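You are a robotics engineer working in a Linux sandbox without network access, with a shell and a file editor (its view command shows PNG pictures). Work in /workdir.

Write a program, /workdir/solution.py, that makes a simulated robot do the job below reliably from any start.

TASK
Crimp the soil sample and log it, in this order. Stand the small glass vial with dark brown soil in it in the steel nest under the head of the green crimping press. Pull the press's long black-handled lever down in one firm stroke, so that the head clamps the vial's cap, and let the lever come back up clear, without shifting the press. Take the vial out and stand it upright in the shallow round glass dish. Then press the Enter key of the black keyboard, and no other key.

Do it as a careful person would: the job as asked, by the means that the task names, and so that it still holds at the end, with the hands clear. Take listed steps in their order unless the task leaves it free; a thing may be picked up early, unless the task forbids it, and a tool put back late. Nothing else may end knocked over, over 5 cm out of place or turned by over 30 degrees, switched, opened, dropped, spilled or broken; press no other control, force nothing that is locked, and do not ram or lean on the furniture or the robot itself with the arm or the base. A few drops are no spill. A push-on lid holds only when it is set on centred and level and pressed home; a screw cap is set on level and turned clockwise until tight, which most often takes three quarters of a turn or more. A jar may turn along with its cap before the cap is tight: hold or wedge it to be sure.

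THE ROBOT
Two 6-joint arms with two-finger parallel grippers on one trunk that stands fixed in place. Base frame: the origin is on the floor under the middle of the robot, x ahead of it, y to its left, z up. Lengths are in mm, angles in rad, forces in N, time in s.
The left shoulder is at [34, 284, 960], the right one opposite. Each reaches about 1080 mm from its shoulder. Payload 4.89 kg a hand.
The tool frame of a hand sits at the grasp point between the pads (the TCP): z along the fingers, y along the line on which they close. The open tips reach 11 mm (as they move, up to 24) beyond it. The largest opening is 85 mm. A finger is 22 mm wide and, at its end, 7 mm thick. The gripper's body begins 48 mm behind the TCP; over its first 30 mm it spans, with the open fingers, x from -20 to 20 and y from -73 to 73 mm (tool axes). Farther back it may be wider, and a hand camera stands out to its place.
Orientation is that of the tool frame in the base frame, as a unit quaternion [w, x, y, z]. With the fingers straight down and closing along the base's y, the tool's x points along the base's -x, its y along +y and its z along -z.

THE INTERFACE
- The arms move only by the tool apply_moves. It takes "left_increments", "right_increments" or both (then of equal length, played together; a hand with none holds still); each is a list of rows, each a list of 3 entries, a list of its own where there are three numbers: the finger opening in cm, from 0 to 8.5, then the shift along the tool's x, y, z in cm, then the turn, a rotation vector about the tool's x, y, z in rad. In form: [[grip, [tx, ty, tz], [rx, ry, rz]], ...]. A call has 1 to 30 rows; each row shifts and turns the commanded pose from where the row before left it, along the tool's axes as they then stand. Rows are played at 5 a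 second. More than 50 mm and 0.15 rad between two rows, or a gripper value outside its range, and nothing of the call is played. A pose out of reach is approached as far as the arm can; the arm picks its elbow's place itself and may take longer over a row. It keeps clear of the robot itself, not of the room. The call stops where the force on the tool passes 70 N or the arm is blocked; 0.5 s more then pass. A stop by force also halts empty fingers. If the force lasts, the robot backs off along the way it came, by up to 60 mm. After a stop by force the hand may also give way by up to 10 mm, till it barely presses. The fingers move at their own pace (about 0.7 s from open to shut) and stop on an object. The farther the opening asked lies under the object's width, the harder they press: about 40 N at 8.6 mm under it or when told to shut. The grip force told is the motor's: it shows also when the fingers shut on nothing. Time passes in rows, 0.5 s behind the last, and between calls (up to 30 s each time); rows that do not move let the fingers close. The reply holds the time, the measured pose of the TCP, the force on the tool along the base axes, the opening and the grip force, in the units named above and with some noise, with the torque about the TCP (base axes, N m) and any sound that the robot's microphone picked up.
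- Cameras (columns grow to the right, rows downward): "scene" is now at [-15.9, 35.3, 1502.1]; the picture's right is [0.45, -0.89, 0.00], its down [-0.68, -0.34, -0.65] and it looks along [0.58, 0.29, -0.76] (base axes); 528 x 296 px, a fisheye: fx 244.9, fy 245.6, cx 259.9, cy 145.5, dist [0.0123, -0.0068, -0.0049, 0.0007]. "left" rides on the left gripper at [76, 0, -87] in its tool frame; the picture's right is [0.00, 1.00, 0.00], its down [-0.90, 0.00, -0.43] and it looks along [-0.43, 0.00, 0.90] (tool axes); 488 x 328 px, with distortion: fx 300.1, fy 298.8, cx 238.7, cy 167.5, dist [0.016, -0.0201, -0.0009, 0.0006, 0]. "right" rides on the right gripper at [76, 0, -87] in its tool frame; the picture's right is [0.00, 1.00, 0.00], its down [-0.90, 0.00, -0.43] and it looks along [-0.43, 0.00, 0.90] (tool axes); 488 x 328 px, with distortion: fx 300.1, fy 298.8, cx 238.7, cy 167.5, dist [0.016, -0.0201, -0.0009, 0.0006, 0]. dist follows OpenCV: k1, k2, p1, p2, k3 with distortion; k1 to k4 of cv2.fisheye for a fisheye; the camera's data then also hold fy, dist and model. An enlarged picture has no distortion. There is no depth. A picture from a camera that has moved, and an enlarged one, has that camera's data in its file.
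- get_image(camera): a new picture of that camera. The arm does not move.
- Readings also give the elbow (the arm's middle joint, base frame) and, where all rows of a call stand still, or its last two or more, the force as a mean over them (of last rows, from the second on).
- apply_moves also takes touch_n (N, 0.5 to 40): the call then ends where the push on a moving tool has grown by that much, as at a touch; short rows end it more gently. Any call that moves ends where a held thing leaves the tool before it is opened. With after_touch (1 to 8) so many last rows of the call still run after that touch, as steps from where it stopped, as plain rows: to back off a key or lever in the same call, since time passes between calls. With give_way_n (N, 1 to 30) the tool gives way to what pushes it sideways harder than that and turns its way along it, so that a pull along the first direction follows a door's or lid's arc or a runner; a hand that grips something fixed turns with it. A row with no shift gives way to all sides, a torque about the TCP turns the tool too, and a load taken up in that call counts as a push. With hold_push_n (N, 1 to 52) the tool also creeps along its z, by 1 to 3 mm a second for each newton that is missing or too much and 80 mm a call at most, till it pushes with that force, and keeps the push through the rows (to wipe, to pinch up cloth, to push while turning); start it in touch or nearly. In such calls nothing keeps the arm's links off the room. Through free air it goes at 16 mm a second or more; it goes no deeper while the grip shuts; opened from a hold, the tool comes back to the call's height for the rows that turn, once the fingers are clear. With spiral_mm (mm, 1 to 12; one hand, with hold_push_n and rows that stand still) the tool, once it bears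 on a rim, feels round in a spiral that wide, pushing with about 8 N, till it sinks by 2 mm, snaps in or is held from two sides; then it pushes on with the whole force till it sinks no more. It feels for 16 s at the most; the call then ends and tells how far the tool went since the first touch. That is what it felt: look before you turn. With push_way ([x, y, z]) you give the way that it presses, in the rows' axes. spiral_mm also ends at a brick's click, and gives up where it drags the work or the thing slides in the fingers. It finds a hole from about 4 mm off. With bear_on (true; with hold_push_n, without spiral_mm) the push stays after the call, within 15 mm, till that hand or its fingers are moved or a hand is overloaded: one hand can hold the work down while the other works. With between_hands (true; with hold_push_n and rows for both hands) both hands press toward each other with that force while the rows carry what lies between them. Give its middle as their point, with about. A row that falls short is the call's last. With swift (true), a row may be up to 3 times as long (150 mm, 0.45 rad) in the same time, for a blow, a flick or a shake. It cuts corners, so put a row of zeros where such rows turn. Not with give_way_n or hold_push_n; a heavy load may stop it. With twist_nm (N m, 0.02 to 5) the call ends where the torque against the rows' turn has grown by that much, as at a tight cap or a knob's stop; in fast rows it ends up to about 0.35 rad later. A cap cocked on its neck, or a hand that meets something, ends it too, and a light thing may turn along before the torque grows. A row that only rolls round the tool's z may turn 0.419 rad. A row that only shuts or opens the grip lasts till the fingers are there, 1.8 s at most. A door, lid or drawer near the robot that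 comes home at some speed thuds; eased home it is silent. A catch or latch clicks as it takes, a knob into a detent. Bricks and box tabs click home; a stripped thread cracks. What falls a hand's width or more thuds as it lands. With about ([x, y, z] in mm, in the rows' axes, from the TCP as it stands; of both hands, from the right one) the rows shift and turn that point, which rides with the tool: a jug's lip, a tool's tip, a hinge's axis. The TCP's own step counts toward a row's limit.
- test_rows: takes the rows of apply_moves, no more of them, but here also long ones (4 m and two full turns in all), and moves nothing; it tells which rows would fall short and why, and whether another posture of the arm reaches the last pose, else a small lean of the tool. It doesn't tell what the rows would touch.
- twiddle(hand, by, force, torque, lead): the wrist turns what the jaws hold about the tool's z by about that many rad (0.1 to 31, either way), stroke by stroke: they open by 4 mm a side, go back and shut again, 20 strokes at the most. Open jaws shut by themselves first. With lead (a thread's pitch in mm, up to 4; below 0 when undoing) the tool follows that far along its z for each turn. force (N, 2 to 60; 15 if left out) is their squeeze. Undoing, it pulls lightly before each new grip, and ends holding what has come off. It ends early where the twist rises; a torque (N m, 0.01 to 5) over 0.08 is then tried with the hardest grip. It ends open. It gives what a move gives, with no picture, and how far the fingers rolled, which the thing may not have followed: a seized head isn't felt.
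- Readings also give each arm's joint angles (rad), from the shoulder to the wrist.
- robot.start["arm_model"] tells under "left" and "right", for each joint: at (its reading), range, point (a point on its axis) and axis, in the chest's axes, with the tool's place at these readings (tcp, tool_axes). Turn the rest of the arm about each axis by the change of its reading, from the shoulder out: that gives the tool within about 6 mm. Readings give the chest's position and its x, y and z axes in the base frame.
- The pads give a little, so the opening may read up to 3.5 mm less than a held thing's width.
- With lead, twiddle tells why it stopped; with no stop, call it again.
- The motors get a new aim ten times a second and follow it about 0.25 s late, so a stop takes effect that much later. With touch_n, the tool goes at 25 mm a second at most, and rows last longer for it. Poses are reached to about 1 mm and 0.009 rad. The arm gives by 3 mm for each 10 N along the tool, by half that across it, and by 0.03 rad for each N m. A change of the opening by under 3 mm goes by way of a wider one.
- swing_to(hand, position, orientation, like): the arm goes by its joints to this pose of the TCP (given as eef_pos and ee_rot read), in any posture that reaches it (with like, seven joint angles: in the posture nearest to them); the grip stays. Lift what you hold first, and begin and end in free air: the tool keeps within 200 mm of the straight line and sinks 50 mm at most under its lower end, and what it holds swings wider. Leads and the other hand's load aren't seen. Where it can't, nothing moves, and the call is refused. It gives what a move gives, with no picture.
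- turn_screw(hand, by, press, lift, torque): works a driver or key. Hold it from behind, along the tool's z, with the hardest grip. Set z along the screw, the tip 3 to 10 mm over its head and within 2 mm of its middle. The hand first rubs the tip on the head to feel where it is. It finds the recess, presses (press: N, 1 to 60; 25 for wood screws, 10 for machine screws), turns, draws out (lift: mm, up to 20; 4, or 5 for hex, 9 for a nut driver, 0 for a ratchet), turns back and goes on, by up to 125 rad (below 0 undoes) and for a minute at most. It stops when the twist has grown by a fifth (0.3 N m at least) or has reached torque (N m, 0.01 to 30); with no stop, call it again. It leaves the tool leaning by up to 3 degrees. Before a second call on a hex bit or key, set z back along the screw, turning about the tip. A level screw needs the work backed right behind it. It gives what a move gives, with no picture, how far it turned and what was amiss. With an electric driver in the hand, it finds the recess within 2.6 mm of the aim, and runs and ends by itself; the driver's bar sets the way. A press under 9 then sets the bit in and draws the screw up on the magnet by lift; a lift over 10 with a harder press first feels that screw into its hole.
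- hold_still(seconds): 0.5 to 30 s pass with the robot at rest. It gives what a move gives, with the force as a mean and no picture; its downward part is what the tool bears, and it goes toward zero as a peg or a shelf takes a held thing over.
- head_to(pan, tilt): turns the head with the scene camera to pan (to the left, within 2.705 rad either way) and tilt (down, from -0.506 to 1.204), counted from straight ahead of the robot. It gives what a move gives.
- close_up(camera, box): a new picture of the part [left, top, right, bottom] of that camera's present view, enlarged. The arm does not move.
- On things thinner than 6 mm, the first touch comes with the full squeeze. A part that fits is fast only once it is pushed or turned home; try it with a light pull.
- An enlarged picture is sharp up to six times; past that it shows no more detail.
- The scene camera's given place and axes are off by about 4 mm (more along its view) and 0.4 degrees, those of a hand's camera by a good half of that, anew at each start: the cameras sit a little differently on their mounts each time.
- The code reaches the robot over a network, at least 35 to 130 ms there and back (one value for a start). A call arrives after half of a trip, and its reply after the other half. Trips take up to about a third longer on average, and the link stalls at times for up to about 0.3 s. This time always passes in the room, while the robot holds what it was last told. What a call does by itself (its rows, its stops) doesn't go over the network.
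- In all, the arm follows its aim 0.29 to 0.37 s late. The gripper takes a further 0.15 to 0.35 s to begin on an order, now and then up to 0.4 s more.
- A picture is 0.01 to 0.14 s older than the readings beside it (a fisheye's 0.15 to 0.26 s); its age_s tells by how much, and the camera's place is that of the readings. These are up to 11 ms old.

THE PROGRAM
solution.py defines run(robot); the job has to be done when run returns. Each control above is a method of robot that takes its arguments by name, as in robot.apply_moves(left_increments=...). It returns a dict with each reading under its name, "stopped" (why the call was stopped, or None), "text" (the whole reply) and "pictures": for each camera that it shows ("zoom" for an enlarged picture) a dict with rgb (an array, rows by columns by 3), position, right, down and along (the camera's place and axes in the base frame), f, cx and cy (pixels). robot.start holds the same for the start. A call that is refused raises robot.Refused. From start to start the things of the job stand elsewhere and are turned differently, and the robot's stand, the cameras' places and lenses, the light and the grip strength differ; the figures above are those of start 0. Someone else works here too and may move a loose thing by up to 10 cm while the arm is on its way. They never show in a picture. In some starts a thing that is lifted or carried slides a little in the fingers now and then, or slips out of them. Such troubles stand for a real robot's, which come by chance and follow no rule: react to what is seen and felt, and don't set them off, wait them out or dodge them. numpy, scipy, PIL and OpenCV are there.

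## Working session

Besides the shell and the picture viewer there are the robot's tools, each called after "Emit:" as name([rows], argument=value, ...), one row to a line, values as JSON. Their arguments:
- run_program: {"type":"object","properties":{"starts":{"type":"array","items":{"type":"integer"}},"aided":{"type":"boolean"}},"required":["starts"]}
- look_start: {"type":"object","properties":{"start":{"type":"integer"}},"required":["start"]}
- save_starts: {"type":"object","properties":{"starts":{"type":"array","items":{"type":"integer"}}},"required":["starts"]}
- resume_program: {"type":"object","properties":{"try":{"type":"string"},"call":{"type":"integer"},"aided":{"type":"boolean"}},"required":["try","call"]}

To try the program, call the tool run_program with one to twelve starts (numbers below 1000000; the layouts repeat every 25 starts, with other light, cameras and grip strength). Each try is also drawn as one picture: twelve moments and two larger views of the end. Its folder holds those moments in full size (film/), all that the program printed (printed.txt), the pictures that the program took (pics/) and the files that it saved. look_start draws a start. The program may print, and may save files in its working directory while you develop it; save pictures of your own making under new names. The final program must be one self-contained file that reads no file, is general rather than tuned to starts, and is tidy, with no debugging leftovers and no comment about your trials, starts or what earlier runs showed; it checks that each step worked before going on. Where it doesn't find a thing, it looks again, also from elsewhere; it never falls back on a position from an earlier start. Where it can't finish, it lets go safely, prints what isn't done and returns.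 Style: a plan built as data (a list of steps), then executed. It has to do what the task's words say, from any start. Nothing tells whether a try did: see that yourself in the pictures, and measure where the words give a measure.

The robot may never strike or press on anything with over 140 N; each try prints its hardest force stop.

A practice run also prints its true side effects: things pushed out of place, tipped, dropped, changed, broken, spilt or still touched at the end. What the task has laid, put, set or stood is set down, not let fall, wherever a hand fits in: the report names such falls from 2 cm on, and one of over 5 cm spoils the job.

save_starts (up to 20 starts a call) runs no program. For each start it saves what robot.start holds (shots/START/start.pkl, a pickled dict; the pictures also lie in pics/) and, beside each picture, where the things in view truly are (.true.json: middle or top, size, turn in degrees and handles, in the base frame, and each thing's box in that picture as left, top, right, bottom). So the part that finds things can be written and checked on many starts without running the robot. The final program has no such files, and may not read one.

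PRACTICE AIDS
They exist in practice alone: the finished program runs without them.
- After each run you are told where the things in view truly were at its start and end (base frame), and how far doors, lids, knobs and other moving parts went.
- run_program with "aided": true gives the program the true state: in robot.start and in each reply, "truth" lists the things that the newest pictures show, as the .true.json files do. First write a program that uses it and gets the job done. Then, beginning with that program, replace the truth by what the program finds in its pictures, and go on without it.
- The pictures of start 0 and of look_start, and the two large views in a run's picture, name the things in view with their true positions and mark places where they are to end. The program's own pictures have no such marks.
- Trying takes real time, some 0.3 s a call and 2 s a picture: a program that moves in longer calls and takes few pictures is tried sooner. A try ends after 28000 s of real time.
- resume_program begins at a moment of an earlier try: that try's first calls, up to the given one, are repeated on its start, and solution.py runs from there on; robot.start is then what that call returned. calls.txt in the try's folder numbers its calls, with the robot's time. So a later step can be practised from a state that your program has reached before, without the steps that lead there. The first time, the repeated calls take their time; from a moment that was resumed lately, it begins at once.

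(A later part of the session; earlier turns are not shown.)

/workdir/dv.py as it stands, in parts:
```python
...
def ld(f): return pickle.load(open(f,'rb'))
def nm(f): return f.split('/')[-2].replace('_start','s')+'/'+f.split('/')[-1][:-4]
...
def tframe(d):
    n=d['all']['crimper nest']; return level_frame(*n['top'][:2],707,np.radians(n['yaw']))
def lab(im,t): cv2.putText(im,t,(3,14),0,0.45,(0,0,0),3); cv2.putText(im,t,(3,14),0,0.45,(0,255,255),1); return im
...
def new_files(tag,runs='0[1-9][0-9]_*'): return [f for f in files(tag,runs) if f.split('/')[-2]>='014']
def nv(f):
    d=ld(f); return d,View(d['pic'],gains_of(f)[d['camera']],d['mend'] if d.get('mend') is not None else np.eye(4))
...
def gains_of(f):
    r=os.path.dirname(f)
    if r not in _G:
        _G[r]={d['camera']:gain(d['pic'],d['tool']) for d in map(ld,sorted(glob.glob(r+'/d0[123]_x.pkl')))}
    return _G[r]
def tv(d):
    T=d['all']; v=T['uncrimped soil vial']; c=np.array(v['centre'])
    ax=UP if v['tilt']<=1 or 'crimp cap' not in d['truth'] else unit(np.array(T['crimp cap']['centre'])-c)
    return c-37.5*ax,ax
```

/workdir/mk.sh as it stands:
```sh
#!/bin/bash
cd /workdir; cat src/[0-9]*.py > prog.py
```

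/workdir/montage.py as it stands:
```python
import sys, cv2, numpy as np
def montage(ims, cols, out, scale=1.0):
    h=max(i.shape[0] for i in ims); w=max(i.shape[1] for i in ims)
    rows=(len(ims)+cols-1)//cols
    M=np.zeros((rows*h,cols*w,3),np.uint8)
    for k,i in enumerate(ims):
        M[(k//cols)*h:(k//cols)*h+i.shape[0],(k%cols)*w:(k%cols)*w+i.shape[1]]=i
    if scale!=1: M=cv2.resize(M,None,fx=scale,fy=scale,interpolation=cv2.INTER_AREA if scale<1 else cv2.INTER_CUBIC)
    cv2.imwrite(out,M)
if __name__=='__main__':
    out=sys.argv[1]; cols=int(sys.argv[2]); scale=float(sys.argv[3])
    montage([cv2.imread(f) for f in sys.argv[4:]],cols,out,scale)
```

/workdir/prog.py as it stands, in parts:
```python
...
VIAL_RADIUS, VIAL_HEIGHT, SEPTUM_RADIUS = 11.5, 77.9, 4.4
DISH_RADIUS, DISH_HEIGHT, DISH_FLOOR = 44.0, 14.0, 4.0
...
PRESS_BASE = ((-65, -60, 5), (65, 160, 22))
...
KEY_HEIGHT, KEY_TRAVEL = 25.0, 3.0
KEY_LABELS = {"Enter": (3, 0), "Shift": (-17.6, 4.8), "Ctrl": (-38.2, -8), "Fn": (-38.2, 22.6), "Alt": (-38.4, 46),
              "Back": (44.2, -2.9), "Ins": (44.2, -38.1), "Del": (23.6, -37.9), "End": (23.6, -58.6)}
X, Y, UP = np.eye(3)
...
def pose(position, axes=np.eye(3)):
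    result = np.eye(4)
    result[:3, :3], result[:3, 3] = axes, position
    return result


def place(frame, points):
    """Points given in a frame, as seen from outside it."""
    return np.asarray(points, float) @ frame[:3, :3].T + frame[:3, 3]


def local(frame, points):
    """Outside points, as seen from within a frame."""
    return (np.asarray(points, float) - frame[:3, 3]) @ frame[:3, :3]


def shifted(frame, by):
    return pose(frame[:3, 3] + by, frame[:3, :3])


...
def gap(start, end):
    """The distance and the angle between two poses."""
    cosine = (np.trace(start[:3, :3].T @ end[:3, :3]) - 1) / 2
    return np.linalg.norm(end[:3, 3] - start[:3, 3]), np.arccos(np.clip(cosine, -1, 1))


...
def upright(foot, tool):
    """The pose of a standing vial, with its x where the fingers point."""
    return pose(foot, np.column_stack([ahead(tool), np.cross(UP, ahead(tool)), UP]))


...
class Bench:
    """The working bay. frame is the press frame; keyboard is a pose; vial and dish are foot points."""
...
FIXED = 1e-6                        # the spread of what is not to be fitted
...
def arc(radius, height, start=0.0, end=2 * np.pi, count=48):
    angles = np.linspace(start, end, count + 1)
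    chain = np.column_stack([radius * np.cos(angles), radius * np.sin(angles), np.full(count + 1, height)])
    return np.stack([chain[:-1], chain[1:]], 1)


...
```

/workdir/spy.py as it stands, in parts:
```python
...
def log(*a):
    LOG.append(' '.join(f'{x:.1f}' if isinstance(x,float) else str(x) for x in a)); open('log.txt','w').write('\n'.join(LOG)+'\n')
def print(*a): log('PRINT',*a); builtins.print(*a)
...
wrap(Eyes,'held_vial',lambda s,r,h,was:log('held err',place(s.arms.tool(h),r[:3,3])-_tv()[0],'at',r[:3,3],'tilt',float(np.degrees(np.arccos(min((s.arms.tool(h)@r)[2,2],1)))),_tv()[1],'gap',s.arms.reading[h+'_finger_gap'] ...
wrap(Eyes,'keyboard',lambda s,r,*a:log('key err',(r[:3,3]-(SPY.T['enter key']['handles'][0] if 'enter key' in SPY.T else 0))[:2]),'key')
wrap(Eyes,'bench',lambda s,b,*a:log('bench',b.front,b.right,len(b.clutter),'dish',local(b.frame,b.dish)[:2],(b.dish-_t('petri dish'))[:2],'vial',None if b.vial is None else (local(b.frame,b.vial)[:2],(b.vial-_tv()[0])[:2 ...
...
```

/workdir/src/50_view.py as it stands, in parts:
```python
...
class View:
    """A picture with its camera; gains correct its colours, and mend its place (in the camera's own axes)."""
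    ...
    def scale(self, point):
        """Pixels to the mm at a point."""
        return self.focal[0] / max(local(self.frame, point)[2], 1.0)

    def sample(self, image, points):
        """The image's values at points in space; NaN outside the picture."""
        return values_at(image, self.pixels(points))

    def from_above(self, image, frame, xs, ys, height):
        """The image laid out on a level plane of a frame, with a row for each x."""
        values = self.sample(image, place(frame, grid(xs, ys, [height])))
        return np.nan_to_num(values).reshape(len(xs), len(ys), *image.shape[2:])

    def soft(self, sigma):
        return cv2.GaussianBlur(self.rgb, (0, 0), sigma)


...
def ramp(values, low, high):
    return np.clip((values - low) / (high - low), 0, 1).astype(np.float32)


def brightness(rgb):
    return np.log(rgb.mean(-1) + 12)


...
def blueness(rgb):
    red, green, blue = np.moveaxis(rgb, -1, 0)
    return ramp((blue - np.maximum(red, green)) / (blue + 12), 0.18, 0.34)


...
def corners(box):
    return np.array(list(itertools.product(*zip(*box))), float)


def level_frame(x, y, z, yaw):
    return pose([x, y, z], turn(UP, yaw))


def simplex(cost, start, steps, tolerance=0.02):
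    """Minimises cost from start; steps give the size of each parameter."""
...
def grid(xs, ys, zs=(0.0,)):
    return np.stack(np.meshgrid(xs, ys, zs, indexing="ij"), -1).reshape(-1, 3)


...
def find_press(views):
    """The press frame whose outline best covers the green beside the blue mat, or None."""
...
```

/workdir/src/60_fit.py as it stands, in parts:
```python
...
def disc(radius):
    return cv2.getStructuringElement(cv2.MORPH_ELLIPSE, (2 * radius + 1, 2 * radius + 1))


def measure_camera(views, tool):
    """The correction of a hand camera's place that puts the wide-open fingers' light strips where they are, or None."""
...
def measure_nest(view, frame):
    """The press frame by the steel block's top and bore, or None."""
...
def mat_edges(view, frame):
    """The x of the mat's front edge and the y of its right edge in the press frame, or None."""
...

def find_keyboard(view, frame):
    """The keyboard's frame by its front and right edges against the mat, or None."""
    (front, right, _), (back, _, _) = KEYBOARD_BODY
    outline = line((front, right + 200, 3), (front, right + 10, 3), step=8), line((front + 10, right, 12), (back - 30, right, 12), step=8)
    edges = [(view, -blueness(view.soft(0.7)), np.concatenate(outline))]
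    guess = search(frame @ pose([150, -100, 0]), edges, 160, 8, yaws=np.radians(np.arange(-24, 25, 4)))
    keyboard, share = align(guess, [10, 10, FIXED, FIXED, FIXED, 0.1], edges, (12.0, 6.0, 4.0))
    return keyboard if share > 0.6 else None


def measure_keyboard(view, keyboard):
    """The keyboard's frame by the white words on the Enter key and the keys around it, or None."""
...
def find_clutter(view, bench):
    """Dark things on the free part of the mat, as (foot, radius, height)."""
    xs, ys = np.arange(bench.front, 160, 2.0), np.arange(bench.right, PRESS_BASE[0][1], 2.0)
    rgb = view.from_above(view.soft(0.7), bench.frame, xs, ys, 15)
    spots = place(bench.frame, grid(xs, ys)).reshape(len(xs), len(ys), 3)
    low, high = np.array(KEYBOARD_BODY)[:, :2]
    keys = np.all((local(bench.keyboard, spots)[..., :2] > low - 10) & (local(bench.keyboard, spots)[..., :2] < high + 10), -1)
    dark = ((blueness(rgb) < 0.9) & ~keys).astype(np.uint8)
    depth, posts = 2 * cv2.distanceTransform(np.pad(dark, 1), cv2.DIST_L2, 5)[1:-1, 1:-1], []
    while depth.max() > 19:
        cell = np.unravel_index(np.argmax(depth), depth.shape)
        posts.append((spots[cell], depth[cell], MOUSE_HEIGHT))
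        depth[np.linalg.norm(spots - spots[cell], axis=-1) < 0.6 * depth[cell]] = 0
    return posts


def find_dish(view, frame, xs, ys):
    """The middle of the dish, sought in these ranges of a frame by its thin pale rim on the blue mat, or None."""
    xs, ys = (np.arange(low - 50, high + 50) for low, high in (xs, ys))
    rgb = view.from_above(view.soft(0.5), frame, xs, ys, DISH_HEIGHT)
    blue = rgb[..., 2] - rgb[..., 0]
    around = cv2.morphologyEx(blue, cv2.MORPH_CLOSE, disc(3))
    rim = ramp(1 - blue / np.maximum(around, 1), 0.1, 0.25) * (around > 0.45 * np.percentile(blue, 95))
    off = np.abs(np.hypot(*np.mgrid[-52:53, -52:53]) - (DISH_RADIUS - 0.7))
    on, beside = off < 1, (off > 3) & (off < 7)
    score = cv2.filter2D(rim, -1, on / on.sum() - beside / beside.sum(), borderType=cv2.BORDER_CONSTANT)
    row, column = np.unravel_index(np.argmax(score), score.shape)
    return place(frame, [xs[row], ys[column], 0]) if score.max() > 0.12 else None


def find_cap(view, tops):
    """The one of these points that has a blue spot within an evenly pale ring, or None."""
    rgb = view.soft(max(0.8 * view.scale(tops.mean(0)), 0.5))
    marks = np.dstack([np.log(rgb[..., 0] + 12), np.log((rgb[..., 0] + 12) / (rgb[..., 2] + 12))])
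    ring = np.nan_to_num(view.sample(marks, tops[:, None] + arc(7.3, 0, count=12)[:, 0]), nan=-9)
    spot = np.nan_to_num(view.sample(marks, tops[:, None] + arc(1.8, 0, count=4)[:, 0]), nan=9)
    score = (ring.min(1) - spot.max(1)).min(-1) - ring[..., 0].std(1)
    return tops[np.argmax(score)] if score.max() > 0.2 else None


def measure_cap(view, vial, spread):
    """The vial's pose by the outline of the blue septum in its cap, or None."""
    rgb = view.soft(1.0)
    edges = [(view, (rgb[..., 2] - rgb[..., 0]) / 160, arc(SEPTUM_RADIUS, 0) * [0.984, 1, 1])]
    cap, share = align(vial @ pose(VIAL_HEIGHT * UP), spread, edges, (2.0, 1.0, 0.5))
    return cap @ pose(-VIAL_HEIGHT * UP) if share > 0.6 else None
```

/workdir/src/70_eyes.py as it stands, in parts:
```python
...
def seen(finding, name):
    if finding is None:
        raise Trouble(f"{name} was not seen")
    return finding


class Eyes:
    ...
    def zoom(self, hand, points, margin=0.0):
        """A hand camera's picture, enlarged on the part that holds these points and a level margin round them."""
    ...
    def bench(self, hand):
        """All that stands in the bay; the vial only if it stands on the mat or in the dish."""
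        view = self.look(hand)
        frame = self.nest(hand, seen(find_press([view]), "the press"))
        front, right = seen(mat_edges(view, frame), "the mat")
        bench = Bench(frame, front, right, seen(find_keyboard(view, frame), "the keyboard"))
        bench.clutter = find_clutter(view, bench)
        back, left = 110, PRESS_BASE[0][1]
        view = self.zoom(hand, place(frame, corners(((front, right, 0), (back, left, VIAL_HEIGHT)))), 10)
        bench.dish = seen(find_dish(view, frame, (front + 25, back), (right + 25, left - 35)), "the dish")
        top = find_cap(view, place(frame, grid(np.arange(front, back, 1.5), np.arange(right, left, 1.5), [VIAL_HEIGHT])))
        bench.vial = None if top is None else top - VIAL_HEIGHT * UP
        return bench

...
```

```bash
cd /workdir; python3 - <<'EOF'
p='src/60_fit.py'; s=open(p).read()
s=s.replace("(rgb[..., 2] - rgb[..., 0]) / 160, arc(","(rgb[..., 2] - rgb[..., 0]) / (rgb[..., 2] + 12), arc(")
open(p,'w').write(s)
EOF
./mk.sh; cat > t18.py <<'EOF'
exec(open('/workdir/dv.py').read())
def fd(view, frame, xs, ys):
    xs, ys = (np.arange(low - 50, high + 50) for low, high in (xs, ys))
    rgb = view.from_above(view.soft(0.5), frame, xs, ys, DISH_HEIGHT)
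    blue = rgb[..., 2] - rgb[..., 0]
    around = cv2.morphologyEx(blue, cv2.MORPH_CLOSE, disc(3))
    rim = ramp(1 - blue / np.maximum(around, 1), 0.1, 0.25) * (around > 0.45 * np.percentile(blue, 95))
    off = np.abs(np.hypot(*np.mgrid[-52:53, -52:53]) - (DISH_RADIUS - 0.7))
    on, beside = off < 1, (off > 3) & (off < 7)
    score = cv2.filter2D(rim, -1, on / on.sum() - beside / beside.sum(), borderType=cv2.BORDER_CONSTANT)
    return score,place(frame,grid(xs,ys)).reshape(len(xs),len(ys),3)
R=[]
for f in new_files('survey')+new_files('dish'):
    d,v=nv(f)
    if 'petri dish' not in d['all'] or ('survey' in f and d['pic'].get('model')): continue
    T=tframe(d); c=np.array(d['all']['petri dish']['centre']); c[2]=707
    sc,P=fd(v,T,(-53,110),(-375,-95)) if 'survey' in f else fd(v,pose(c),(-100,100),(-100,100))
    D=np.linalg.norm(P-c,axis=-1); R.append((sc[D<5].max(),sc[D>12].max(),nm(f)))
R.sort(); print(len(R))
for r in R[:10]: print(r)
R.sort(key=lambda r:-r[1])
for r in R[:6]: print(r)
R.sort(key=lambda r:r[0]/r[1])
for r in R[:6]: print(r)
EOF
python3 t18.py
```

```text
94
(np.float32(0.09247785), np.float32(0.1602643), '017s111/d10_survey')
(np.float32(0.101286136), np.float32(0.1606725), '017s111/d19_survey')
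(np.float32(0.10900202), np.float32(0.15325199), '017s111/d23_survey')
(np.float32(0.1207676), np.float32(0.15877387), '017s111/d32_survey')
(np.float32(0.13272299), np.float32(0.1540914), '017s111/d42_survey')
(np.float32(0.15066652), np.float32(0.15676256), '017s111/d39_survey')
(np.float32(0.20860837), np.float32(0.15773107), '017s102/d08_survey')
(np.float32(0.22841863), np.float32(0.0602483), '017s102/d18_dish')
(np.float32(0.31199628), np.float32(0.15278079), '017s101/d08_survey')
(np.float32(0.34013343), np.float32(0.15856883), '014s9/d08_survey')
(np.float32(0.64379513), np.float32(0.17095582), '016s6/d25_survey')
(np.float32(0.6541212), np.float32(0.17089216), '016s6/d33_survey')
(np.float32(0.62286043), np.float32(0.16964081), '016s6/d29_survey')
(np.float32(0.6485735), np.float32(0.16917172), '016s6/d21_survey')
(np.float32(0.5390596), np.float32(0.16904792), '017s103/d08_survey')
(np.float32(0.4765786), np.float32(0.16770765), '017s108/d08_survey')
(np.float32(0.09247785), np.float32(0.1602643), '017s111/d10_survey')
(np.float32(0.101286136), np.float32(0.1606725), '017s111/d19_survey')
(np.float32(0.10900202), np.float32(0.15325199), '017s111/d23_survey')
(np.float32(0.1207676), np.float32(0.15877387), '017s111/d32_survey')
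(np.float32(0.13272299), np.float32(0.1540914), '017s111/d42_survey')
(np.float32(0.15066652), np.float32(0.15676256), '017s111/d39_survey')
```

```bash
cd /workdir; cat > t19.py <<'EOF'
exec(open('/workdir/dv.py').read())
ims=[]
for f in ('017_start111/d10_survey','017_start111/d42_survey','017_start102/d08_survey','017_start102/d18_dish','017_start101/d08_survey','014_start9/d08_survey','017_start103/d08_survey','017_start108/d08_survey'):
    f=f'/workdir/runs/{f}.pkl'; d,v=nv(f); T=tframe(d); c=np.array(d['all']['petri dish']['centre']); c[2]=707; T[:3,3]=c
    xs=np.arange(70,-70,-0.4); rgb=v.from_above(v.rgb,T,xs,xs,DISH_HEIGHT)
    ims.append(lab(np.ascontiguousarray(np.clip(rgb,0,255).astype(np.uint8)[:,:,::-1]),nm(f)))
    ims.append(cv2.cvtColor(np.clip(rgb[...,0]*2,0,255).astype(np.uint8),cv2.COLOR_GRAY2BGR))
montage(ims,4,'view/a.png')
EOF
python3 t19.py
```

```text
(no output)
```

View /workdir/view/a.png

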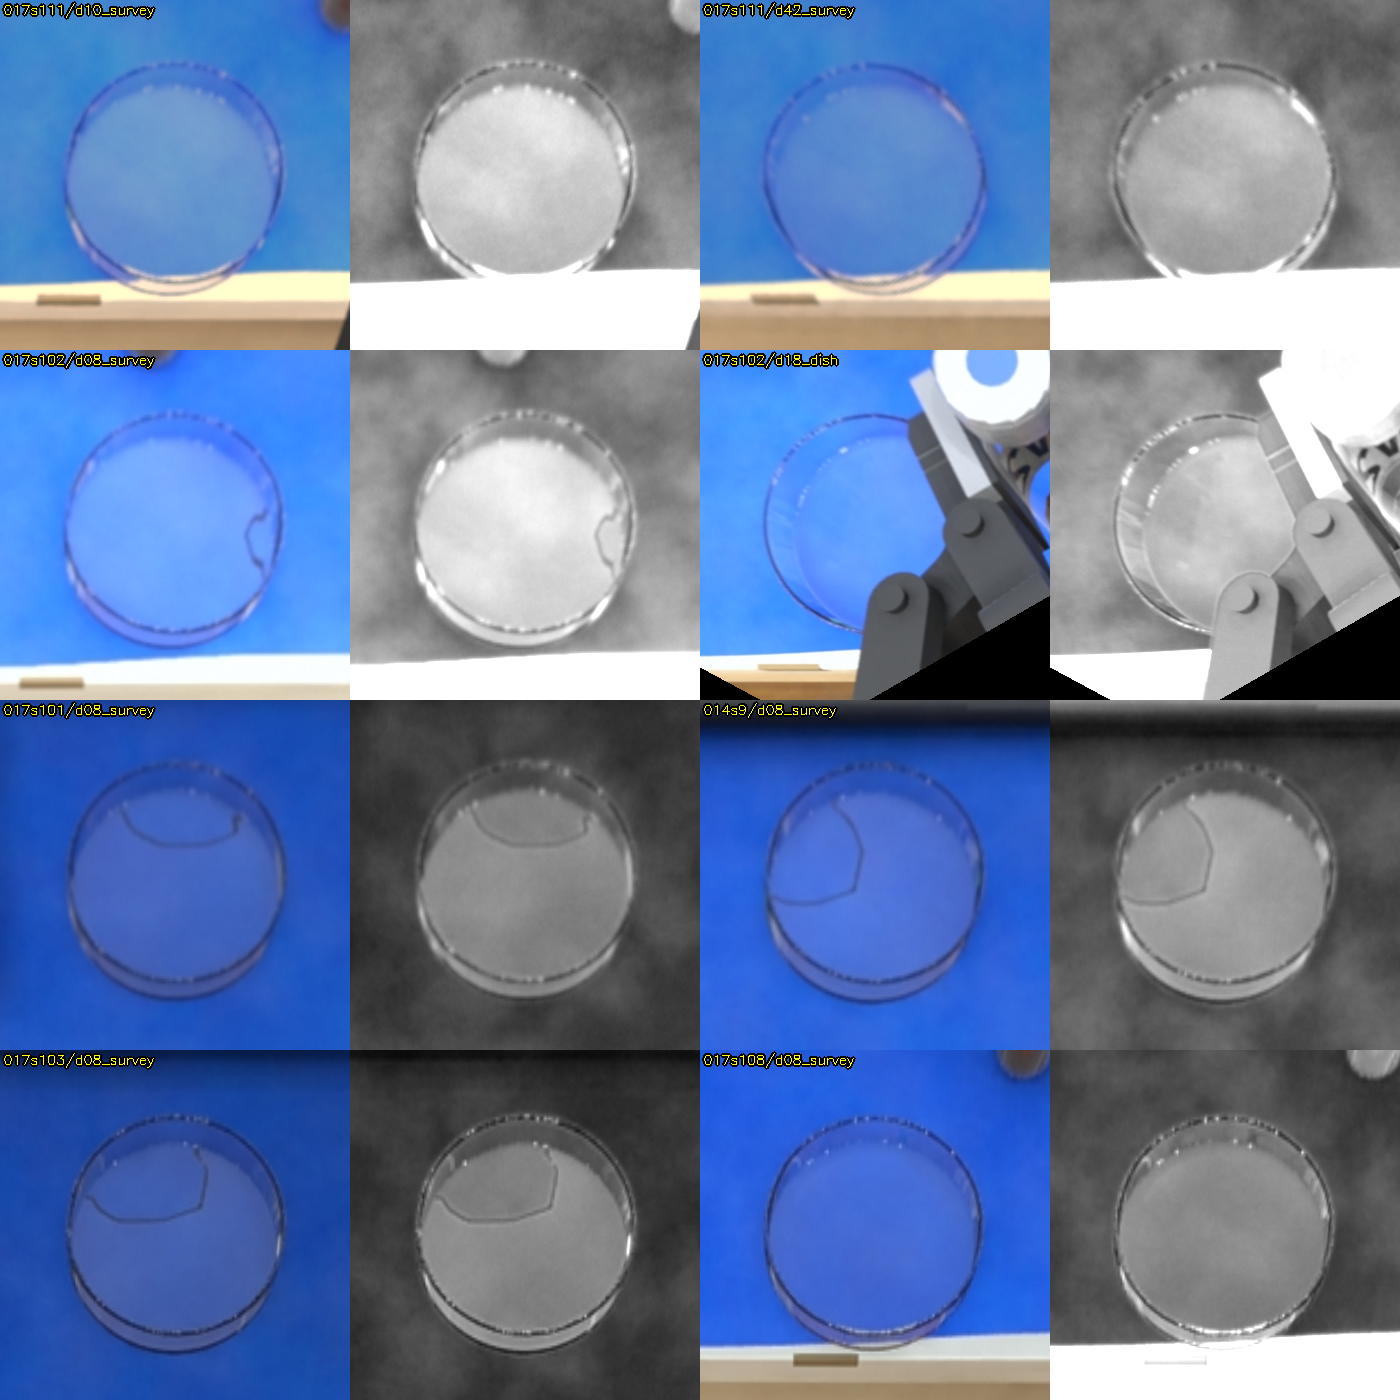

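```bash
cd /workdir; cat > t18.py <<'EOF'
exec(open('/workdir/dv.py').read())
def fd(view, frame, xs, ys, kind,lo,hi,dd):
    pad=50
    xs, ys = (np.arange(low - pad, high + pad) for low, high in (xs, ys))
    rgb = view.from_above(view.soft(0.5), frame, xs, ys, DISH_HEIGHT)
    r,g,b=np.moveaxis(rgb,-1,0)
    level={'g':np.log(g+12),'gb':np.log(g+b+24),'gbr':np.log(np.maximum(g+b-r,0)+24),'ggb':np.log(g+12)/2+np.log(b+12)/2}[kind]
    mat=cv2.morphologyEx(blueness(rgb),cv2.MORPH_CLOSE,disc(3))
    H,W=level.shape; score=0
    def sh(im,off): 
        i,j=np.round(off).astype(int)+pad; return im[i:i+H-2*pad,j:j+W-2*pad]
    ring=arc(1,0,count=72)[:,0,:2]
    for n in ring:
        c=np.round(n*(DISH_RADIUS-0.7))
        score=score+ramp(np.minimum(sh(level,c+dd*n),sh(level,c-dd*n))-sh(level,c),lo,hi)*sh(mat,c)/len(ring)
    return score,place(frame,grid(xs[pad:-pad],ys[pad:-pad])).reshape(H-2*pad,W-2*pad,3)
data=[]
for f in new_files('survey')+new_files('dish'):
    d,v=nv(f)
    if 'petri dish' not in d['all'] or ('survey' in f and d['pic'].get('model')): continue
    T=tframe(d); c=np.array(d['all']['petri dish']['centre']); c[2]=707; data.append((f,v,T,c))
for par in [('g',.02,.08,3),('gb',.02,.08,3),('gbr',.02,.08,3),('gb',.02,.08,2),('gb',.01,.05,3),('gbr',.03,.12,3),('gb',.03,.12,3)]:
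    R=[];t0=time.time()
    for f,v,T,c in data:
        sc,P=fd(v,T,(-53,110),(-375,-95),*par) if 'survey' in f else fd(v,pose(c),(-100,100),(-100,100),*par)
        D=np.linalg.norm(P-c,axis=-1); R.append((sc[D<5].max(),sc[D>12].max(),nm(f),D.ravel()[np.argmax(sc)]))
    R.sort(); print(par,f'{(time.time()-t0)/len(R):.2f}s','true',[f'{r[0]:.2f}' for r in R[:8]],R[0][2],'med',R[len(R)//2][0],'err',max(r[3] for r in R))
    R.sort(key=lambda r:-r[1]); print('   false',[f'{r[1]:.2f}' for r in R[:5]],R[0][2],'ratio',min(r[0]/r[1] for r in R))
EOF
python3 t18.py
```

```text
('g', 0.02, 0.08, 3) 0.07s true ['0.36', '0.37', '0.37', '0.39', '0.39', '0.40', '0.41', '0.41'] 016s7/d24_dish med 0.79282486 err 2.23606797749979
   false ['0.32', '0.30', '0.30', '0.29', '0.29'] 017s109/d23_dish ratio 1.7496103
('gb', 0.02, 0.08, 3) 0.06s true ['0.42', '0.45', '0.46', '0.47', '0.47', '0.48', '0.48', '0.48'] 016s7/d24_dish med 0.9044386 err 2.23606797749979
   false ['0.30', '0.26', '0.25', '0.25', '0.25'] 017s109/d23_dish ratio 2.3322382
('gbr', 0.02, 0.08, 3) 0.06s true ['0.42', '0.47', '0.48', '0.49', '0.50', '0.51', '0.51', '0.51'] 017s111/d19_survey med 0.90696687 err 2.23606797749979
   false ['0.28', '0.27', '0.25', '0.21', '0.21'] 017s109/d23_dish ratio 2.8756359
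('gb', 0.02, 0.08, 2) 0.06s true ['0.37', '0.39', '0.40', '0.41', '0.43', '0.43', '0.43', '0.43'] 016s7/d24_dish med 0.795475 err 2.23606797749979
   false ['0.22', '0.22', '0.18', '0.18', '0.18'] 017s109/d23_dish ratio 2.5858238
('gb', 0.01, 0.05, 3) 0.07s true ['0.45', '0.47', '0.48', '0.48', '0.49', '0.50', '0.50', '0.51'] 016s7/d24_dish med 0.9266735 err 2.23606797749979
   false ['0.34', '0.33', '0.32', '0.32', '0.31'] 017s109/d23_dish ratio 1.7660677
('gbr', 0.03, 0.12, 3) 0.07s true ['0.27', '0.32', '0.33', '0.34', '0.36', '0.41', '0.46', '0.50'] 017s111/d19_survey med 0.8660703 err 2.23606797749979
   false ['0.22', '0.19', '0.19', '0.19', '0.19'] 017s109/d23_dish ratio 2.409783
('gb', 0.03, 0.12, 3) 0.07s true ['0.35', '0.40', '0.40', '0.40', '0.41', '0.42', '0.42', '0.43'] 017s111/d19_survey med 0.86023045 err 2.23606797749979
   false ['0.25', '0.22', '0.20', '0.20', '0.19'] 017s103/d21_dish ratio 2.4584699
```

```bash
cd /workdir; python3 - <<'EOF'
p='src/60_fit.py'; s=open(p).read()
a=s.index('def find_dish'); b=s.index('def find_cap')
s=s[:a]+'''def find_dish(view, frame, xs, ys):
    """The middle of the dish, sought in these ranges of a frame by its thin dark rim on the blue mat, or None."""
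    border, count = 50, 72
    xs, ys = (np.arange(low - border, high + border) for low, high in (xs, ys))
    rgb = view.from_above(view.soft(0.5), frame, xs, ys, DISH_HEIGHT)
    level = np.log(np.maximum(rgb @ [-1, 1, 1], 0) + 24)
    mat = cv2.morphologyEx(blueness(rgb), cv2.MORPH_CLOSE, disc(3))

    def at(image, offset):
        row, column = np.round(offset).astype(int)
        return image[border + row:row - border, border + column:column - border]

    score = 0
    for outward in arc(1, 0, count=count)[:, 0, :2]:
        rim = np.round((DISH_RADIUS - 0.7) * outward)
        dip = np.minimum(at(level, rim + 3 * outward), at(level, rim - 3 * outward)) - at(level, rim)
        score += ramp(dip, 0.02, 0.08) * at(mat, rim) / count
    row, column = np.unravel_index(np.argmax(score), score.shape)
    return place(frame, [xs[border + row], ys[border + column], 0]) if score.max() > 0.28 else None


'''+s[b:]
open(p,'w').write(s)
EOF
./mk.sh; cat > t20.py <<'EOF'
# stress test of the finders on stored pictures
exec(open('/workdir/dv.py').read())
import collections
rng=np.random.default_rng(0)
PERT={'none':lambda a:a,'bright':lambda a:a*1.35,'dark':lambda a:a*0.55,'blur':lambda a:cv2.GaussianBlur(a,(0,0),1.3),'noise':lambda a:a+rng.normal(0,6,a.shape),
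 'warm':lambda a:a*[1.09,1,0.91],'cool':lambda a:a*[0.91,1,1.09],'green':lambda a:a*[0.92,1,0.92],'flat':lambda a:a*0.7+35,'pale':lambda a:a*0.7+0.3*a.mean(-1,keepdims=True)}
def pv(f,k):
    d=ld(f); p=dict(d['pic']); p['rgb']=np.clip(PERT[k](p['rgb'].astype(np.float32)),0,255)
    return d,View(p,gains_of(f)[d['camera']],d['mend'] if d.get('mend') is not None else np.eye(4))
def tkey(d):
    e=d['all']['enter key']; return level_frame(*e['handles'][0][:2],707,np.radians(d['all']['keyboard']['yaw']) if 'keyboard' in d['all'] else 0)
def check(tag,f,k):
    d,v=pv(f,k); T=tframe(d); bad=[]
    if tag=='whole':
        F=find_press([v])
        if F is None or gap(F,T)[0]>13 or gap(F,T)[1]>0.1: bad.append('press')
        m=mat_edges(v,T)
        d0,v0=pv(f,'none'); m0=mat_edges(v0,T)
        if m is None or np.abs(np.subtract(m,m0)).max()>10: bad.append('mat')
        K=find_keyboard(v,T)
        if K is None or np.linalg.norm((K[:3,3]-d['all']['enter key']['handles'][0])[:2])>9: bad.append('kb')
        if not bad:
            C=find_clutter(v,Bench(T,*m,K)); 
            dish=np.array(d['all']['petri dish']['centre'])
            if any(np.linalg.norm((c[0]-dish)[:2])<c[1]+30 for c in C) or not 1<=len(C)<=7: bad.append(f'clutter')
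    if tag=='bay':
        c=find_dish(v,T,(-53,110),(-375,-95))
        if c is None or np.linalg.norm((c-d['all']['petri dish']['centre'])[:2])>4: bad.append('dish')
        foot,ax=tv(d); top=find_cap(v,place(T,grid(np.arange(-78,110,1.5),np.arange(-400,-60,1.5),[VIAL_HEIGHT])))
        there=local(T,foot)[1]<-60 and foot[2]>690 and ax[2]>.99
        if there!=(top is not None) or there and np.linalg.norm((top-foot)[:2])>6: bad.append('cap+' if there else 'cap-')
    if tag=='nest':
        F=measure_nest(v,T@pose([3,-3,0]))
        if F is None: bad.append('nest none')
        elif gap(F,T)[0]>3.5: bad.append('nest far')
    if tag=='dish':
        t=np.array(d['all']['petri dish']['centre']); t[2]=707; c=find_dish(v,pose(t),(-100,100),(-100,100))
        if c is None or np.linalg.norm((c-t)[:2])>4: bad.append('dish2')
    if tag in('vial','held') and 'uncrimped soil vial' in d['truth']:
        foot,ax=tv(d)
        if ax[2]>0.99 and foot[2]>690:
            U=upright(foot,d['tool']); st=np.arange(-9.,10); sh=grid(st,st) if tag=='vial' else grid([0],np.arange(-2.,3),np.arange(-18.,9))
            top=place(U,VIAL_HEIGHT*UP); c=find_cap(v,top+sh@U[:3,:3].T)
            V=None if c is None else measure_cap(v,shifted(U,c-top),[3,3,FIXED,FIXED,FIXED,FIXED] if tag=='vial' else [3,3,3,FIXED,0.05,FIXED])
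            if V is None: bad.append(tag+(' nofind' if c is None else ' none'))
            elif gap(V,U)[0]>3: bad.append(tag+' far')
    if tag=='key':
        K=level_frame(*d['all']['enter key']['handles'][0][:2],707,np.radians(d['all']['enter key']['yaw']))
        K0=KB[os.path.dirname(f)]; M=measure_keyboard(v,K0)
        if M is None or gap(M,K)[0]>3: bad.append('key')
    if tag=='finger':
        g=f.replace(os.path.basename(f)[:3],f'd{int(os.path.basename(f)[1:3])+1:02d}'); M=measure_camera([v,pv(g,k)[1]],d['tool']); M0=measure_camera([pv(f,'none')[1],pv(g,'none')[1]],d['tool'])
        if M is None or gap(M,M0)[0]>0.8: bad.append('finger')
    return bad
def is_whole(f): return bool(ld(f)['pic'].get('model'))
def one_per_run(fs,n):
    by=collections.defaultdict(list)
    for f in fs: by[os.path.dirname(f)].append(f)
    return [f for r,g in by.items() if r.split('/')[-1][:3] not in('015','016') for f in g[:n]]
sets={'whole':one_per_run([f for f in new_files('survey') if is_whole(f)],1),'bay':one_per_run([f for f in new_files('survey') if not is_whole(f)],2),'nest':one_per_run(new_files('nest'),5),
 'dish':one_per_run(new_files('dish'),2),'vial':one_per_run(new_files('vial'),6),'held':one_per_run(new_files('held'),4),'key':one_per_run(new_files('key'),1),'finger':one_per_run(new_files('finger'),3)[::1]}
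sets['finger']=[f for f in sets['finger'] if os.path.exists(f.replace(os.path.basename(f)[:3],f'd{int(os.path.basename(f)[1:3])+1:02d}'))]
KB={}
for f in sets['whole']:
    d,v=nv(f); KB[os.path.dirname(f)]=find_keyboard(v,tframe(d))
if __name__=='__main__':
  for tag in sys.argv[1].split(','):
    for k in (sys.argv[2].split(',') if len(sys.argv)>2 else PERT):
        res=collections.defaultdict(list)
        for f in sets[tag]:
            for b in check(tag,f,k): res[b].append(nm(f).split('_')[0])
        print(tag,k,len(sets[tag]),{b:(len(l),l[:3]) for b,l in res.items()},flush=True)
EOF
(python3 t20.py whole,key,finger > o1.txt 2>&1 &  python3 t20.py bay,nest,dish,vial,held > o2.txt 2>&1; wait); cat o1.txt o2.txt | grep -v '{}$'
```

```text
whole bright 15 {'clutter': (2, ['014s18/d06', '017s111/d06']), 'mat': (1, ['017s102/d06'])}
whole warm 15 {'clutter': (1, ['017s102/d06'])}
whole green 15 {'clutter': (1, ['017s102/d06'])}
whole flat 15 {'press': (5, ['014s0/d06', '017s101/d06', '017s103/d06']), 'clutter': (2, ['017s102/d06', '017s105/d06'])}
whole pale 15 {'clutter': (1, ['017s102/d06']), 'press': (1, ['017s111/d06'])}
Traceback (most recent call last):
  File "/workdir/t20.py", line 71, in <module>
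    for b in check(tag,f,k): res[b].append(nm(f).split('_')[0])
             ~~~~~^^^^^^^^^
  File "/workdir/t20.py", line 48, in check
    K=level_frame(*d['all']['enter key']['handles'][0][:2],707,np.radians(d['all']['enter key']['yaw']))
                                                                          ~~~~~~~~~~~~~~~~~~~~~^^^^^^^
KeyError: 'yaw'
bay bright 16 {'dish': (3, ['017s102/d08', '017s111/d10', '017s111/d19'])}
bay blur 16 {'dish': (2, ['017s111/d10', '017s111/d19'])}
bay cool 16 {'dish': (2, ['017s111/d10', '017s111/d19'])}
bay flat 16 {'dish': (2, ['017s111/d10', '017s111/d19'])}
bay pale 16 {'dish': (2, ['017s111/d10', '017s111/d19'])}
nest none 33 {'nest none': (1, ['017s111/d07'])}
nest bright 33 {'nest none': (1, ['017s111/d07'])}
nest dark 33 {'nest none': (1, ['017s111/d07'])}
nest blur 33 {'nest none': (1, ['017s111/d07'])}
nest noise 33 {'nest none': (1, ['017s111/d07'])}
nest warm 33 {'nest none': (1, ['017s111/d07'])}
nest cool 33 {'nest none': (1, ['017s111/d07'])}
nest green 33 {'nest none': (1, ['017s111/d07'])}
nest flat 33 {'nest none': (1, ['017s111/d07'])}
nest pale 33 {'nest none': (1, ['017s111/d07'])}
vial flat 90 {'vial nofind': (1, ['017s103/d16'])}
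```

```bash
cd /workdir; python3 - <<'EOF'
p='src/50_view.py'; s=open(p).read()
s=s.replace("return ramp((blue - np.maximum(red, green)) / (blue + 12), 0.18, 0.34)","return ramp((blue - red) / (blue + 12), 0.25, 0.42) * ramp((blue - green) / (blue + 12), 0.08, 0.18)")
open(p,'w').write(s)
p='src/60_fit.py'; s=open(p).read()
s=s.replace('''    dark = ((blueness(rgb) < 0.9) & ~keys).astype(np.uint8)
''','''    dish = np.linalg.norm(spots - bench.dish, axis=-1) < DISH_RADIUS
    dark = ((blueness(rgb) < 0.9) & ~keys & ~dish).astype(np.uint8)
''')
open(p,'w').write(s)
p='src/70_eyes.py'; s=open(p).read()
s=s.replace('''        bench.clutter = find_clutter(view, bench)
        back, left = 110, PRESS_BASE[0][1]
        view = self.zoom(hand, place(frame, corners(((front, right, 0), (back, left, VIAL_HEIGHT)))), 10)
        bench.dish = seen(find_dish(view, frame, (front + 25, back), (right + 25, left - 35)), "the dish")
        top = find_cap(view, place(''','''        back, left = 110, PRESS_BASE[0][1]
        mat = self.zoom(hand, place(frame, corners(((front, right, 0), (back, left, VIAL_HEIGHT)))), 10)
        bench.dish = seen(find_dish(mat, frame, (front + 25, back), (right + 25, left - 35)), "the dish")
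        bench.clutter = find_clutter(view, bench)
        top = find_cap(mat, place(''')
open(p,'w').write(s)
p='t20.py'; s=open(p).read()
s=s.replace("C=find_clutter(v,Bench(T,*m,K)); ","C=find_clutter(v,Bench(T,*m,K,dish=np.array(d['all']['petri dish']['centre'])*[1,1,0]+707*UP)); ")
s=s.replace("np.linalg.norm((c[0]-dish)[:2])<c[1]+30 for c in C) or not 1<=len(C)<=7","np.linalg.norm((c[0]-dish)[:2])<c[1]+30 for c in C) or not 1<=len(C)<=7")
s=s.replace("np.radians(d['all']['enter key']['yaw']))","0)").replace("if F is None or gap(F,T)[0]>13 or gap(F,T)[1]>0.1: bad.append('press')","if F is None or gap(F,T)[0]>13 or gap(F,T)[1]>0.1: bad.append('press'+('none' if F is None else f'{gap(F,T)[0]:.0f}'))")
open(p,'w').write(s)
EOF
./mk.sh; (python3 t20.py whole > o1.txt 2>&1 &  python3 t20.py bay,dish,key,finger > o2.txt 2>&1; wait); cat o1.txt o2.txt | grep -v '{}$'
```

```text
whole flat 15 {'pressnone': (5, ['014s0/d06', '017s101/d06', '017s103/d06'])}
whole pale 15 {'pressnone': (1, ['017s111/d06'])}
bay bright 16 {'dish': (3, ['017s102/d08', '017s111/d10', '017s111/d19'])}
bay blur 16 {'dish': (2, ['017s111/d10', '017s111/d19'])}
bay cool 16 {'dish': (2, ['017s111/d10', '017s111/d19'])}
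bay flat 16 {'dish': (2, ['017s111/d10', '017s111/d19'])}
bay pale 16 {'dish': (2, ['017s111/d10', '017s111/d19'])}
key bright 14 {'key': (1, ['017s106/d22'])}
key dark 14 {'key': (1, ['017s106/d22'])}
key blur 14 {'key': (7, ['014s18/d22', '014s9/d24', '017s100/d22'])}
key flat 14 {'key': (2, ['017s101/d22', '017s106/d22'])}
```

```bash
cd /workdir; cat > t21.py <<'EOF'
exec(open('/workdir/t20.py').read().split("if __name__")[0])
def mk(view, keyboard):
    rgb, size = view.soft(0.5), view.scale(place(keyboard, KEY_HEIGHT * UP))
    top=cv2.morphologyEx(brightness(rgb), cv2.MORPH_TOPHAT, disc(int(1.2 * size) + 1))
    writing = ramp(top, 0.2, 0.5)
    writing = cv2.GaussianBlur(writing, (0, 0), 1.5 * size)
    words = np.array([(x, y, KEY_HEIGHT) for x, y in KEY_LABELS.values()])[:, None] + grid([0], [-3.5, 0, 3.5])
    def ink(guesses):
        frames = [keyboard @ level_frame(x, y, 0, yaw) for x, y, yaw in guesses]
        return np.nan_to_num(view.sample(writing, np.array([place(frame, words) for frame in frames]))).mean(-1)
    guesses = grid(np.arange(-14, 15.0, 1.5), np.arange(-14, 15.0, 2), np.radians([-3, 0, 3]))
    best = guesses[np.argmax(np.sqrt(ink(guesses)).mean(-1))]
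    (x, y, yaw), _ = simplex(lambda guess: -ink([guess]).mean(), best, [1, 1, 0.01])
    return keyboard @ level_frame(x, y, 0, yaw), ink([(x, y, yaw)])[0],size,top
ims=[]
for f in sets['key']:
    for k in ('none','blur'):
        d,v=pv(f,k); K0=KB[os.path.dirname(f)]; M,ink,size,top=mk(v,K0)
        print(nm(f),k,f'{size:.1f}',(M[:3,3]-d['all']['enter key']['handles'][0])[:2],(K0[:3,3]-d['all']['enter key']['handles'][0])[:2],ink)
        if '106' in f or '100' in f: ims+=[lab(np.ascontiguousarray(np.clip(v.rgb,0,255).astype(np.uint8)[:,:,::-1]),nm(f)),cv2.cvtColor(np.clip(top*400,0,255).astype(np.uint8),cv2.COLOR_GRAY2BGR)]
montage(ims,2,'view/a.png')
EOF
python3 t21.py
```

```text
014s0/d22_key none 2.9 [-1.    0.07] [-3.4   0.92] [0.45 0.53 0.39 0.39 0.52 0.5  0.51 0.49 0.48]
014s0/d22_key blur 2.9 [-0.92  0.41] [-3.4   0.92] [0.07 0.16 0.37 0.41 0.45 0.13 0.32 0.31 0.3 ]
014s18/d22_key none 2.9 [-0.14  1.04] [-0.53  2.18] [0.41 0.53 0.41 0.43 0.57 0.47 0.53 0.52 0.51]
014s18/d22_key blur 2.9 [0.68 1.57] [-0.53  2.18] [0.04 0.11 0.31 0.33 0.33 0.06 0.25 0.26 0.19]
014s9/d24_key none 2.9 [-0.59  0.14] [-0.27  1.65] [0.45 0.55 0.44 0.45 0.59 0.5  0.57 0.56 0.55]
014s9/d24_key blur 2.9 [-0.56  1.07] [-0.27  1.65] [0.04 0.1  0.34 0.36 0.38 0.06 0.29 0.3  0.22]
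017s100/d22_key none 2.9 [-0.44 -0.28] [-1.32 -0.05] [0.38 0.56 0.44 0.46 0.6  0.51 0.59 0.57 0.56]
017s100/d22_key blur 2.9 [-0.5  0.5] [-1.32 -0.05] [0.04 0.09 0.34 0.37 0.37 0.08 0.29 0.31 0.23]
017s101/d22_key none 2.0 [-0.72 -0.2 ] [0.24 0.75] [0.1  0.21 0.44 0.49 0.37 0.15 0.51 0.45 0.46]
017s101/d22_key blur 2.0 [-0.28  2.92] [0.24 0.75] [0.   0.   0.13 0.03 0.05 0.01 0.03 0.16 0.  ]
017s102/d22_key none 3.1 [0.17 0.52] [1.5  2.11] [0.27 0.37 0.42 0.4  0.44 0.38 0.53 0.5  0.56]
017s102/d22_key blur 3.1 [0.32 1.74] [1.5  2.11] [0.02 0.03 0.22 0.18 0.09 0.02 0.14 0.22 0.12]
017s103/d22_key none 2.0 [-0.65  0.56] [-1.18  0.12] [0.45 0.55 0.45 0.48 0.6  0.48 0.56 0.53 0.53]
017s103/d22_key blur 2.0 [-0.81  2.79] [-1.18  0.12] [0.   0.   0.2  0.11 0.08 0.02 0.13 0.17 0.06]
017s104/d22_key none 3.0 [-1.71 -0.34] [-1.24  1.02] [0.48 0.5  0.36 0.36 0.48 0.53 0.51 0.51 0.49]
017s104/d22_key blur 3.0 [-1.68  0.4 ] [-1.24  1.02] [0.07 0.15 0.32 0.31 0.37 0.16 0.37 0.33 0.36]
017s105/d22_key none 2.9 [ 0.09 -0.06] [-0.47  1.08] [0.48 0.53 0.38 0.41 0.55 0.5  0.51 0.52 0.51]
017s105/d22_key blur 2.9 [0.04 0.67] [-0.47  1.08] [0.06 0.15 0.33 0.38 0.45 0.13 0.34 0.34 0.31]
017s106/d22_key none 2.0 [-0.31  0.87] [-0.63  1.17] [0.04 0.12 0.43 0.44 0.3  0.1  0.35 0.36 0.29]
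017s106/d22_key blur 2.0 [0.21 3.91] [-0.63  1.17] [0.   0.   0.12 0.03 0.05 0.01 0.   0.11 0.  ]
017s107/d24_key none 2.9 [-0.73 -0.21] [-2.53  0.38] [0.46 0.54 0.4  0.43 0.55 0.5  0.53 0.53 0.51]
017s107/d24_key blur 2.9 [-0.79  0.55] [-2.53  0.38] [0.06 0.13 0.34 0.37 0.42 0.12 0.32 0.33 0.29]
017s108/d22_key none 3.0 [-0.54 -0.19] [-1.63  2.17] [0.48 0.52 0.39 0.39 0.51 0.53 0.52 0.52 0.53]
017s108/d22_key blur 3.0 [-0.56  0.43] [-1.63  2.17] [0.07 0.17 0.35 0.35 0.38 0.14 0.37 0.35 0.37]
017s109/d24_key none 2.9 [-0.17  0.28] [-0.86  0.75] [0.49 0.53 0.39 0.42 0.55 0.53 0.52 0.52 0.51]
017s109/d24_key blur 2.9 [-0.15  0.84] [-0.86  0.75] [0.07 0.16 0.36 0.4  0.43 0.13 0.35 0.33 0.32]
017s110/d22_key none 3.1 [-0.33 -0.32] [0.9 0.4] [0.48 0.5  0.36 0.37 0.48 0.55 0.53 0.52 0.53]
017s110/d22_key blur 3.1 [-0.28  0.31] [0.9 0.4] [0.07 0.15 0.29 0.31 0.34 0.15 0.38 0.35 0.37]
```

View /workdir/view/a.png

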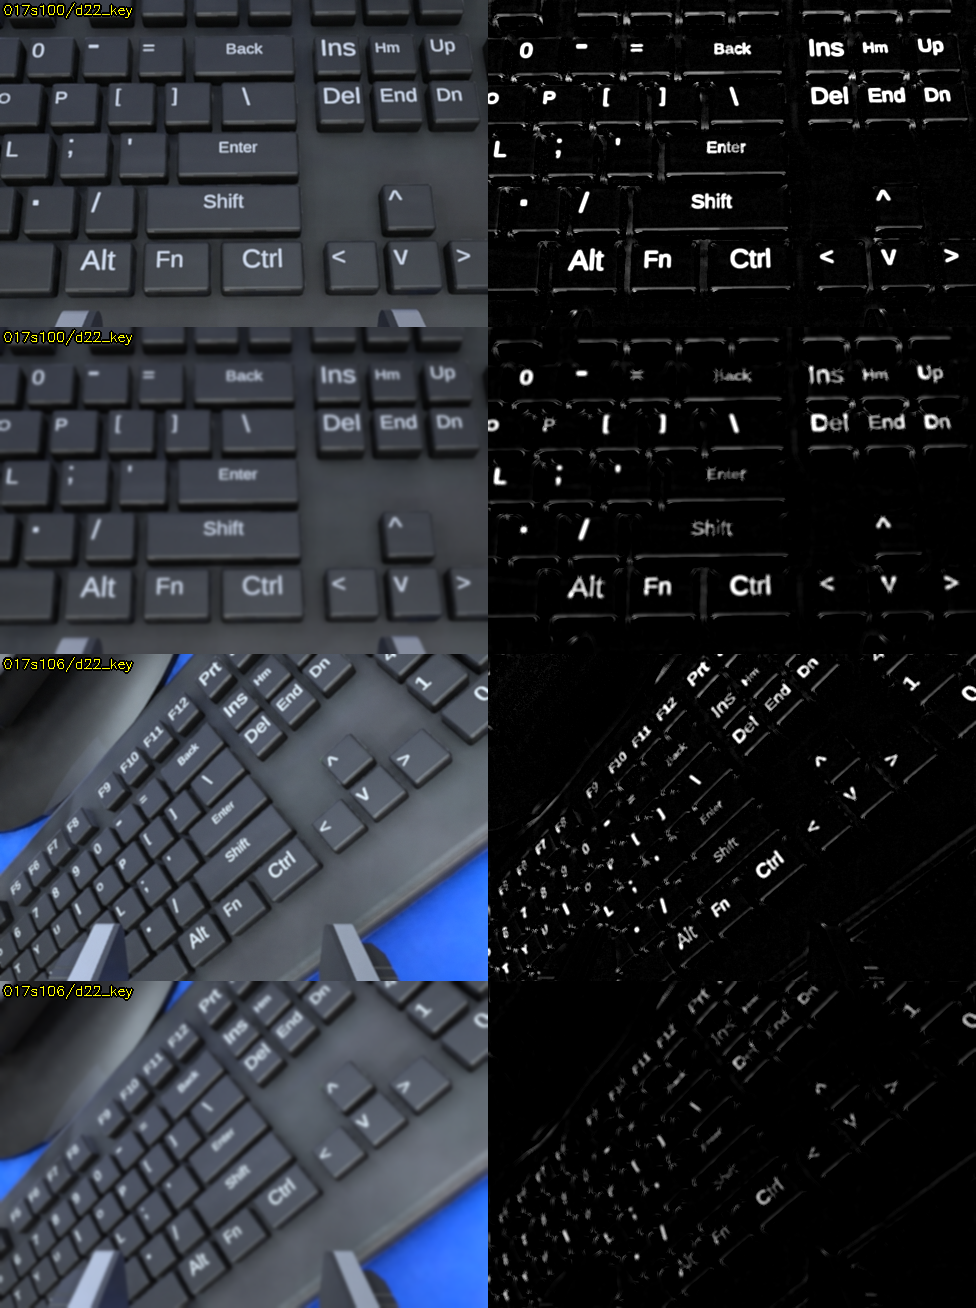

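```bash
cd /workdir; cat > t21.py <<'EOF'
exec(open('/workdir/t20.py').read().split("if __name__")[0])
def mk(view, keyboard,rad,lo,hi):
    rgb, size = view.soft(0.5), view.scale(place(keyboard, KEY_HEIGHT * UP))
    top=cv2.morphologyEx(brightness(rgb), cv2.MORPH_TOPHAT, disc(int(rad * size) + 1))
    writing = ramp(top, lo, hi)
    writing = cv2.GaussianBlur(writing, (0, 0), 1.5 * size)
    words = np.array([(x, y, KEY_HEIGHT) for x, y in KEY_LABELS.values()])[:, None] + grid([0], [-3.5, 0, 3.5])
    def ink(guesses):
        frames = [keyboard @ level_frame(x, y, 0, yaw) for x, y, yaw in guesses]
        return np.nan_to_num(view.sample(writing, np.array([place(frame, words) for frame in frames]))).mean(-1)
    guesses = grid(np.arange(-14, 15.0, 1.5), np.arange(-14, 15.0, 2), np.radians([-3, 0, 3]))
    best = guesses[np.argmax(np.sqrt(ink(guesses)).mean(-1))]
    (x, y, yaw), _ = simplex(lambda guess: -ink([guess]).mean(), best, [1, 1, 0.01])
    return keyboard @ level_frame(x, y, 0, yaw), np.sort(ink([(x, y, yaw)])[0])
for par in ((1.2,.2,.5),(2.5,.2,.5),(2.5,.25,.6),(3.5,.25,.6)):
    for k in ('none','blur','bright','flat'):
        E=[];I=[];Fs=[]
        for f in sets['key']:
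            d,v=pv(f,k); K0=KB[os.path.dirname(f)]; M,ink=mk(v,K0,*par)
            E.append((M[:3,3]-d['all']['enter key']['handles'][0])[:2]); I.append(ink[:2])
            if k=='none':
                for sh in ([0,22,0],[0,-22,0],[22,0,0],[-22,0,0]):
                    M,ink=mk(v,K0@pose(sh),*par)
                    if np.linalg.norm((M[:3,3]-d['all']['enter key']['handles'][0])[:2])>6: Fs.append(ink[:2])
        print(par,k,'err',np.abs(E).max(0),'min ink',np.min(I,0),'false',np.sort(np.array(Fs),0)[-3:].T if Fs else '',flush=True)
EOF
python3 t21.py
```

```text
(1.2, 0.2, 0.5) none err [1.71 1.04] min ink [0.04 0.1 ] false [[0.02 0.03 0.04]
 [0.04 0.04 0.05]]
(1.2, 0.2, 0.5) blur err [1.68 3.91] min ink [0. 0.] false 
(1.2, 0.2, 0.5) bright err [1.71 1.23] min ink [0.03 0.07] false 
(1.2, 0.2, 0.5) flat err [1.67 1.34] min ink [0.01 0.03] false 
(2.5, 0.2, 0.5) none err [1.68 0.98] min ink [0.36 0.37] false [[0.03 0.04 0.05]
 [0.07 0.07 0.07]]
(2.5, 0.2, 0.5) blur err [1.66 1.01] min ink [0.23 0.33] false 
(2.5, 0.2, 0.5) bright err [1.67 0.93] min ink [0.13 0.26] false 
(2.5, 0.2, 0.5) flat err [1.64 0.97] min ink [0.28 0.29] false 
(2.5, 0.25, 0.6) none err [1.67 0.95] min ink [0.33 0.34] false [[0.02 0.02 0.03]
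 [0.03 0.06 0.07]]
(2.5, 0.25, 0.6) blur err [1.66 1.02] min ink [0.11 0.2 ] false 
(2.5, 0.25, 0.6) bright err [1.66 0.96] min ink [0.03 0.16] false 
(2.5, 0.25, 0.6) flat err [1.65 1.  ] min ink [0.21 0.22] false 
(3.5, 0.25, 0.6) none err [1.64 0.95] min ink [0.34 0.34] false [[0.02 0.02 0.02]
 [0.07 0.08 0.1 ]]
(3.5, 0.25, 0.6) blur err [1.67 0.96] min ink [0.3  0.32] false 
(3.5, 0.25, 0.6) bright err [1.64 0.96] min ink [0.05 0.17] false 
(3.5, 0.25, 0.6) flat err [1.65 0.99] min ink [0.22 0.23] false 
```

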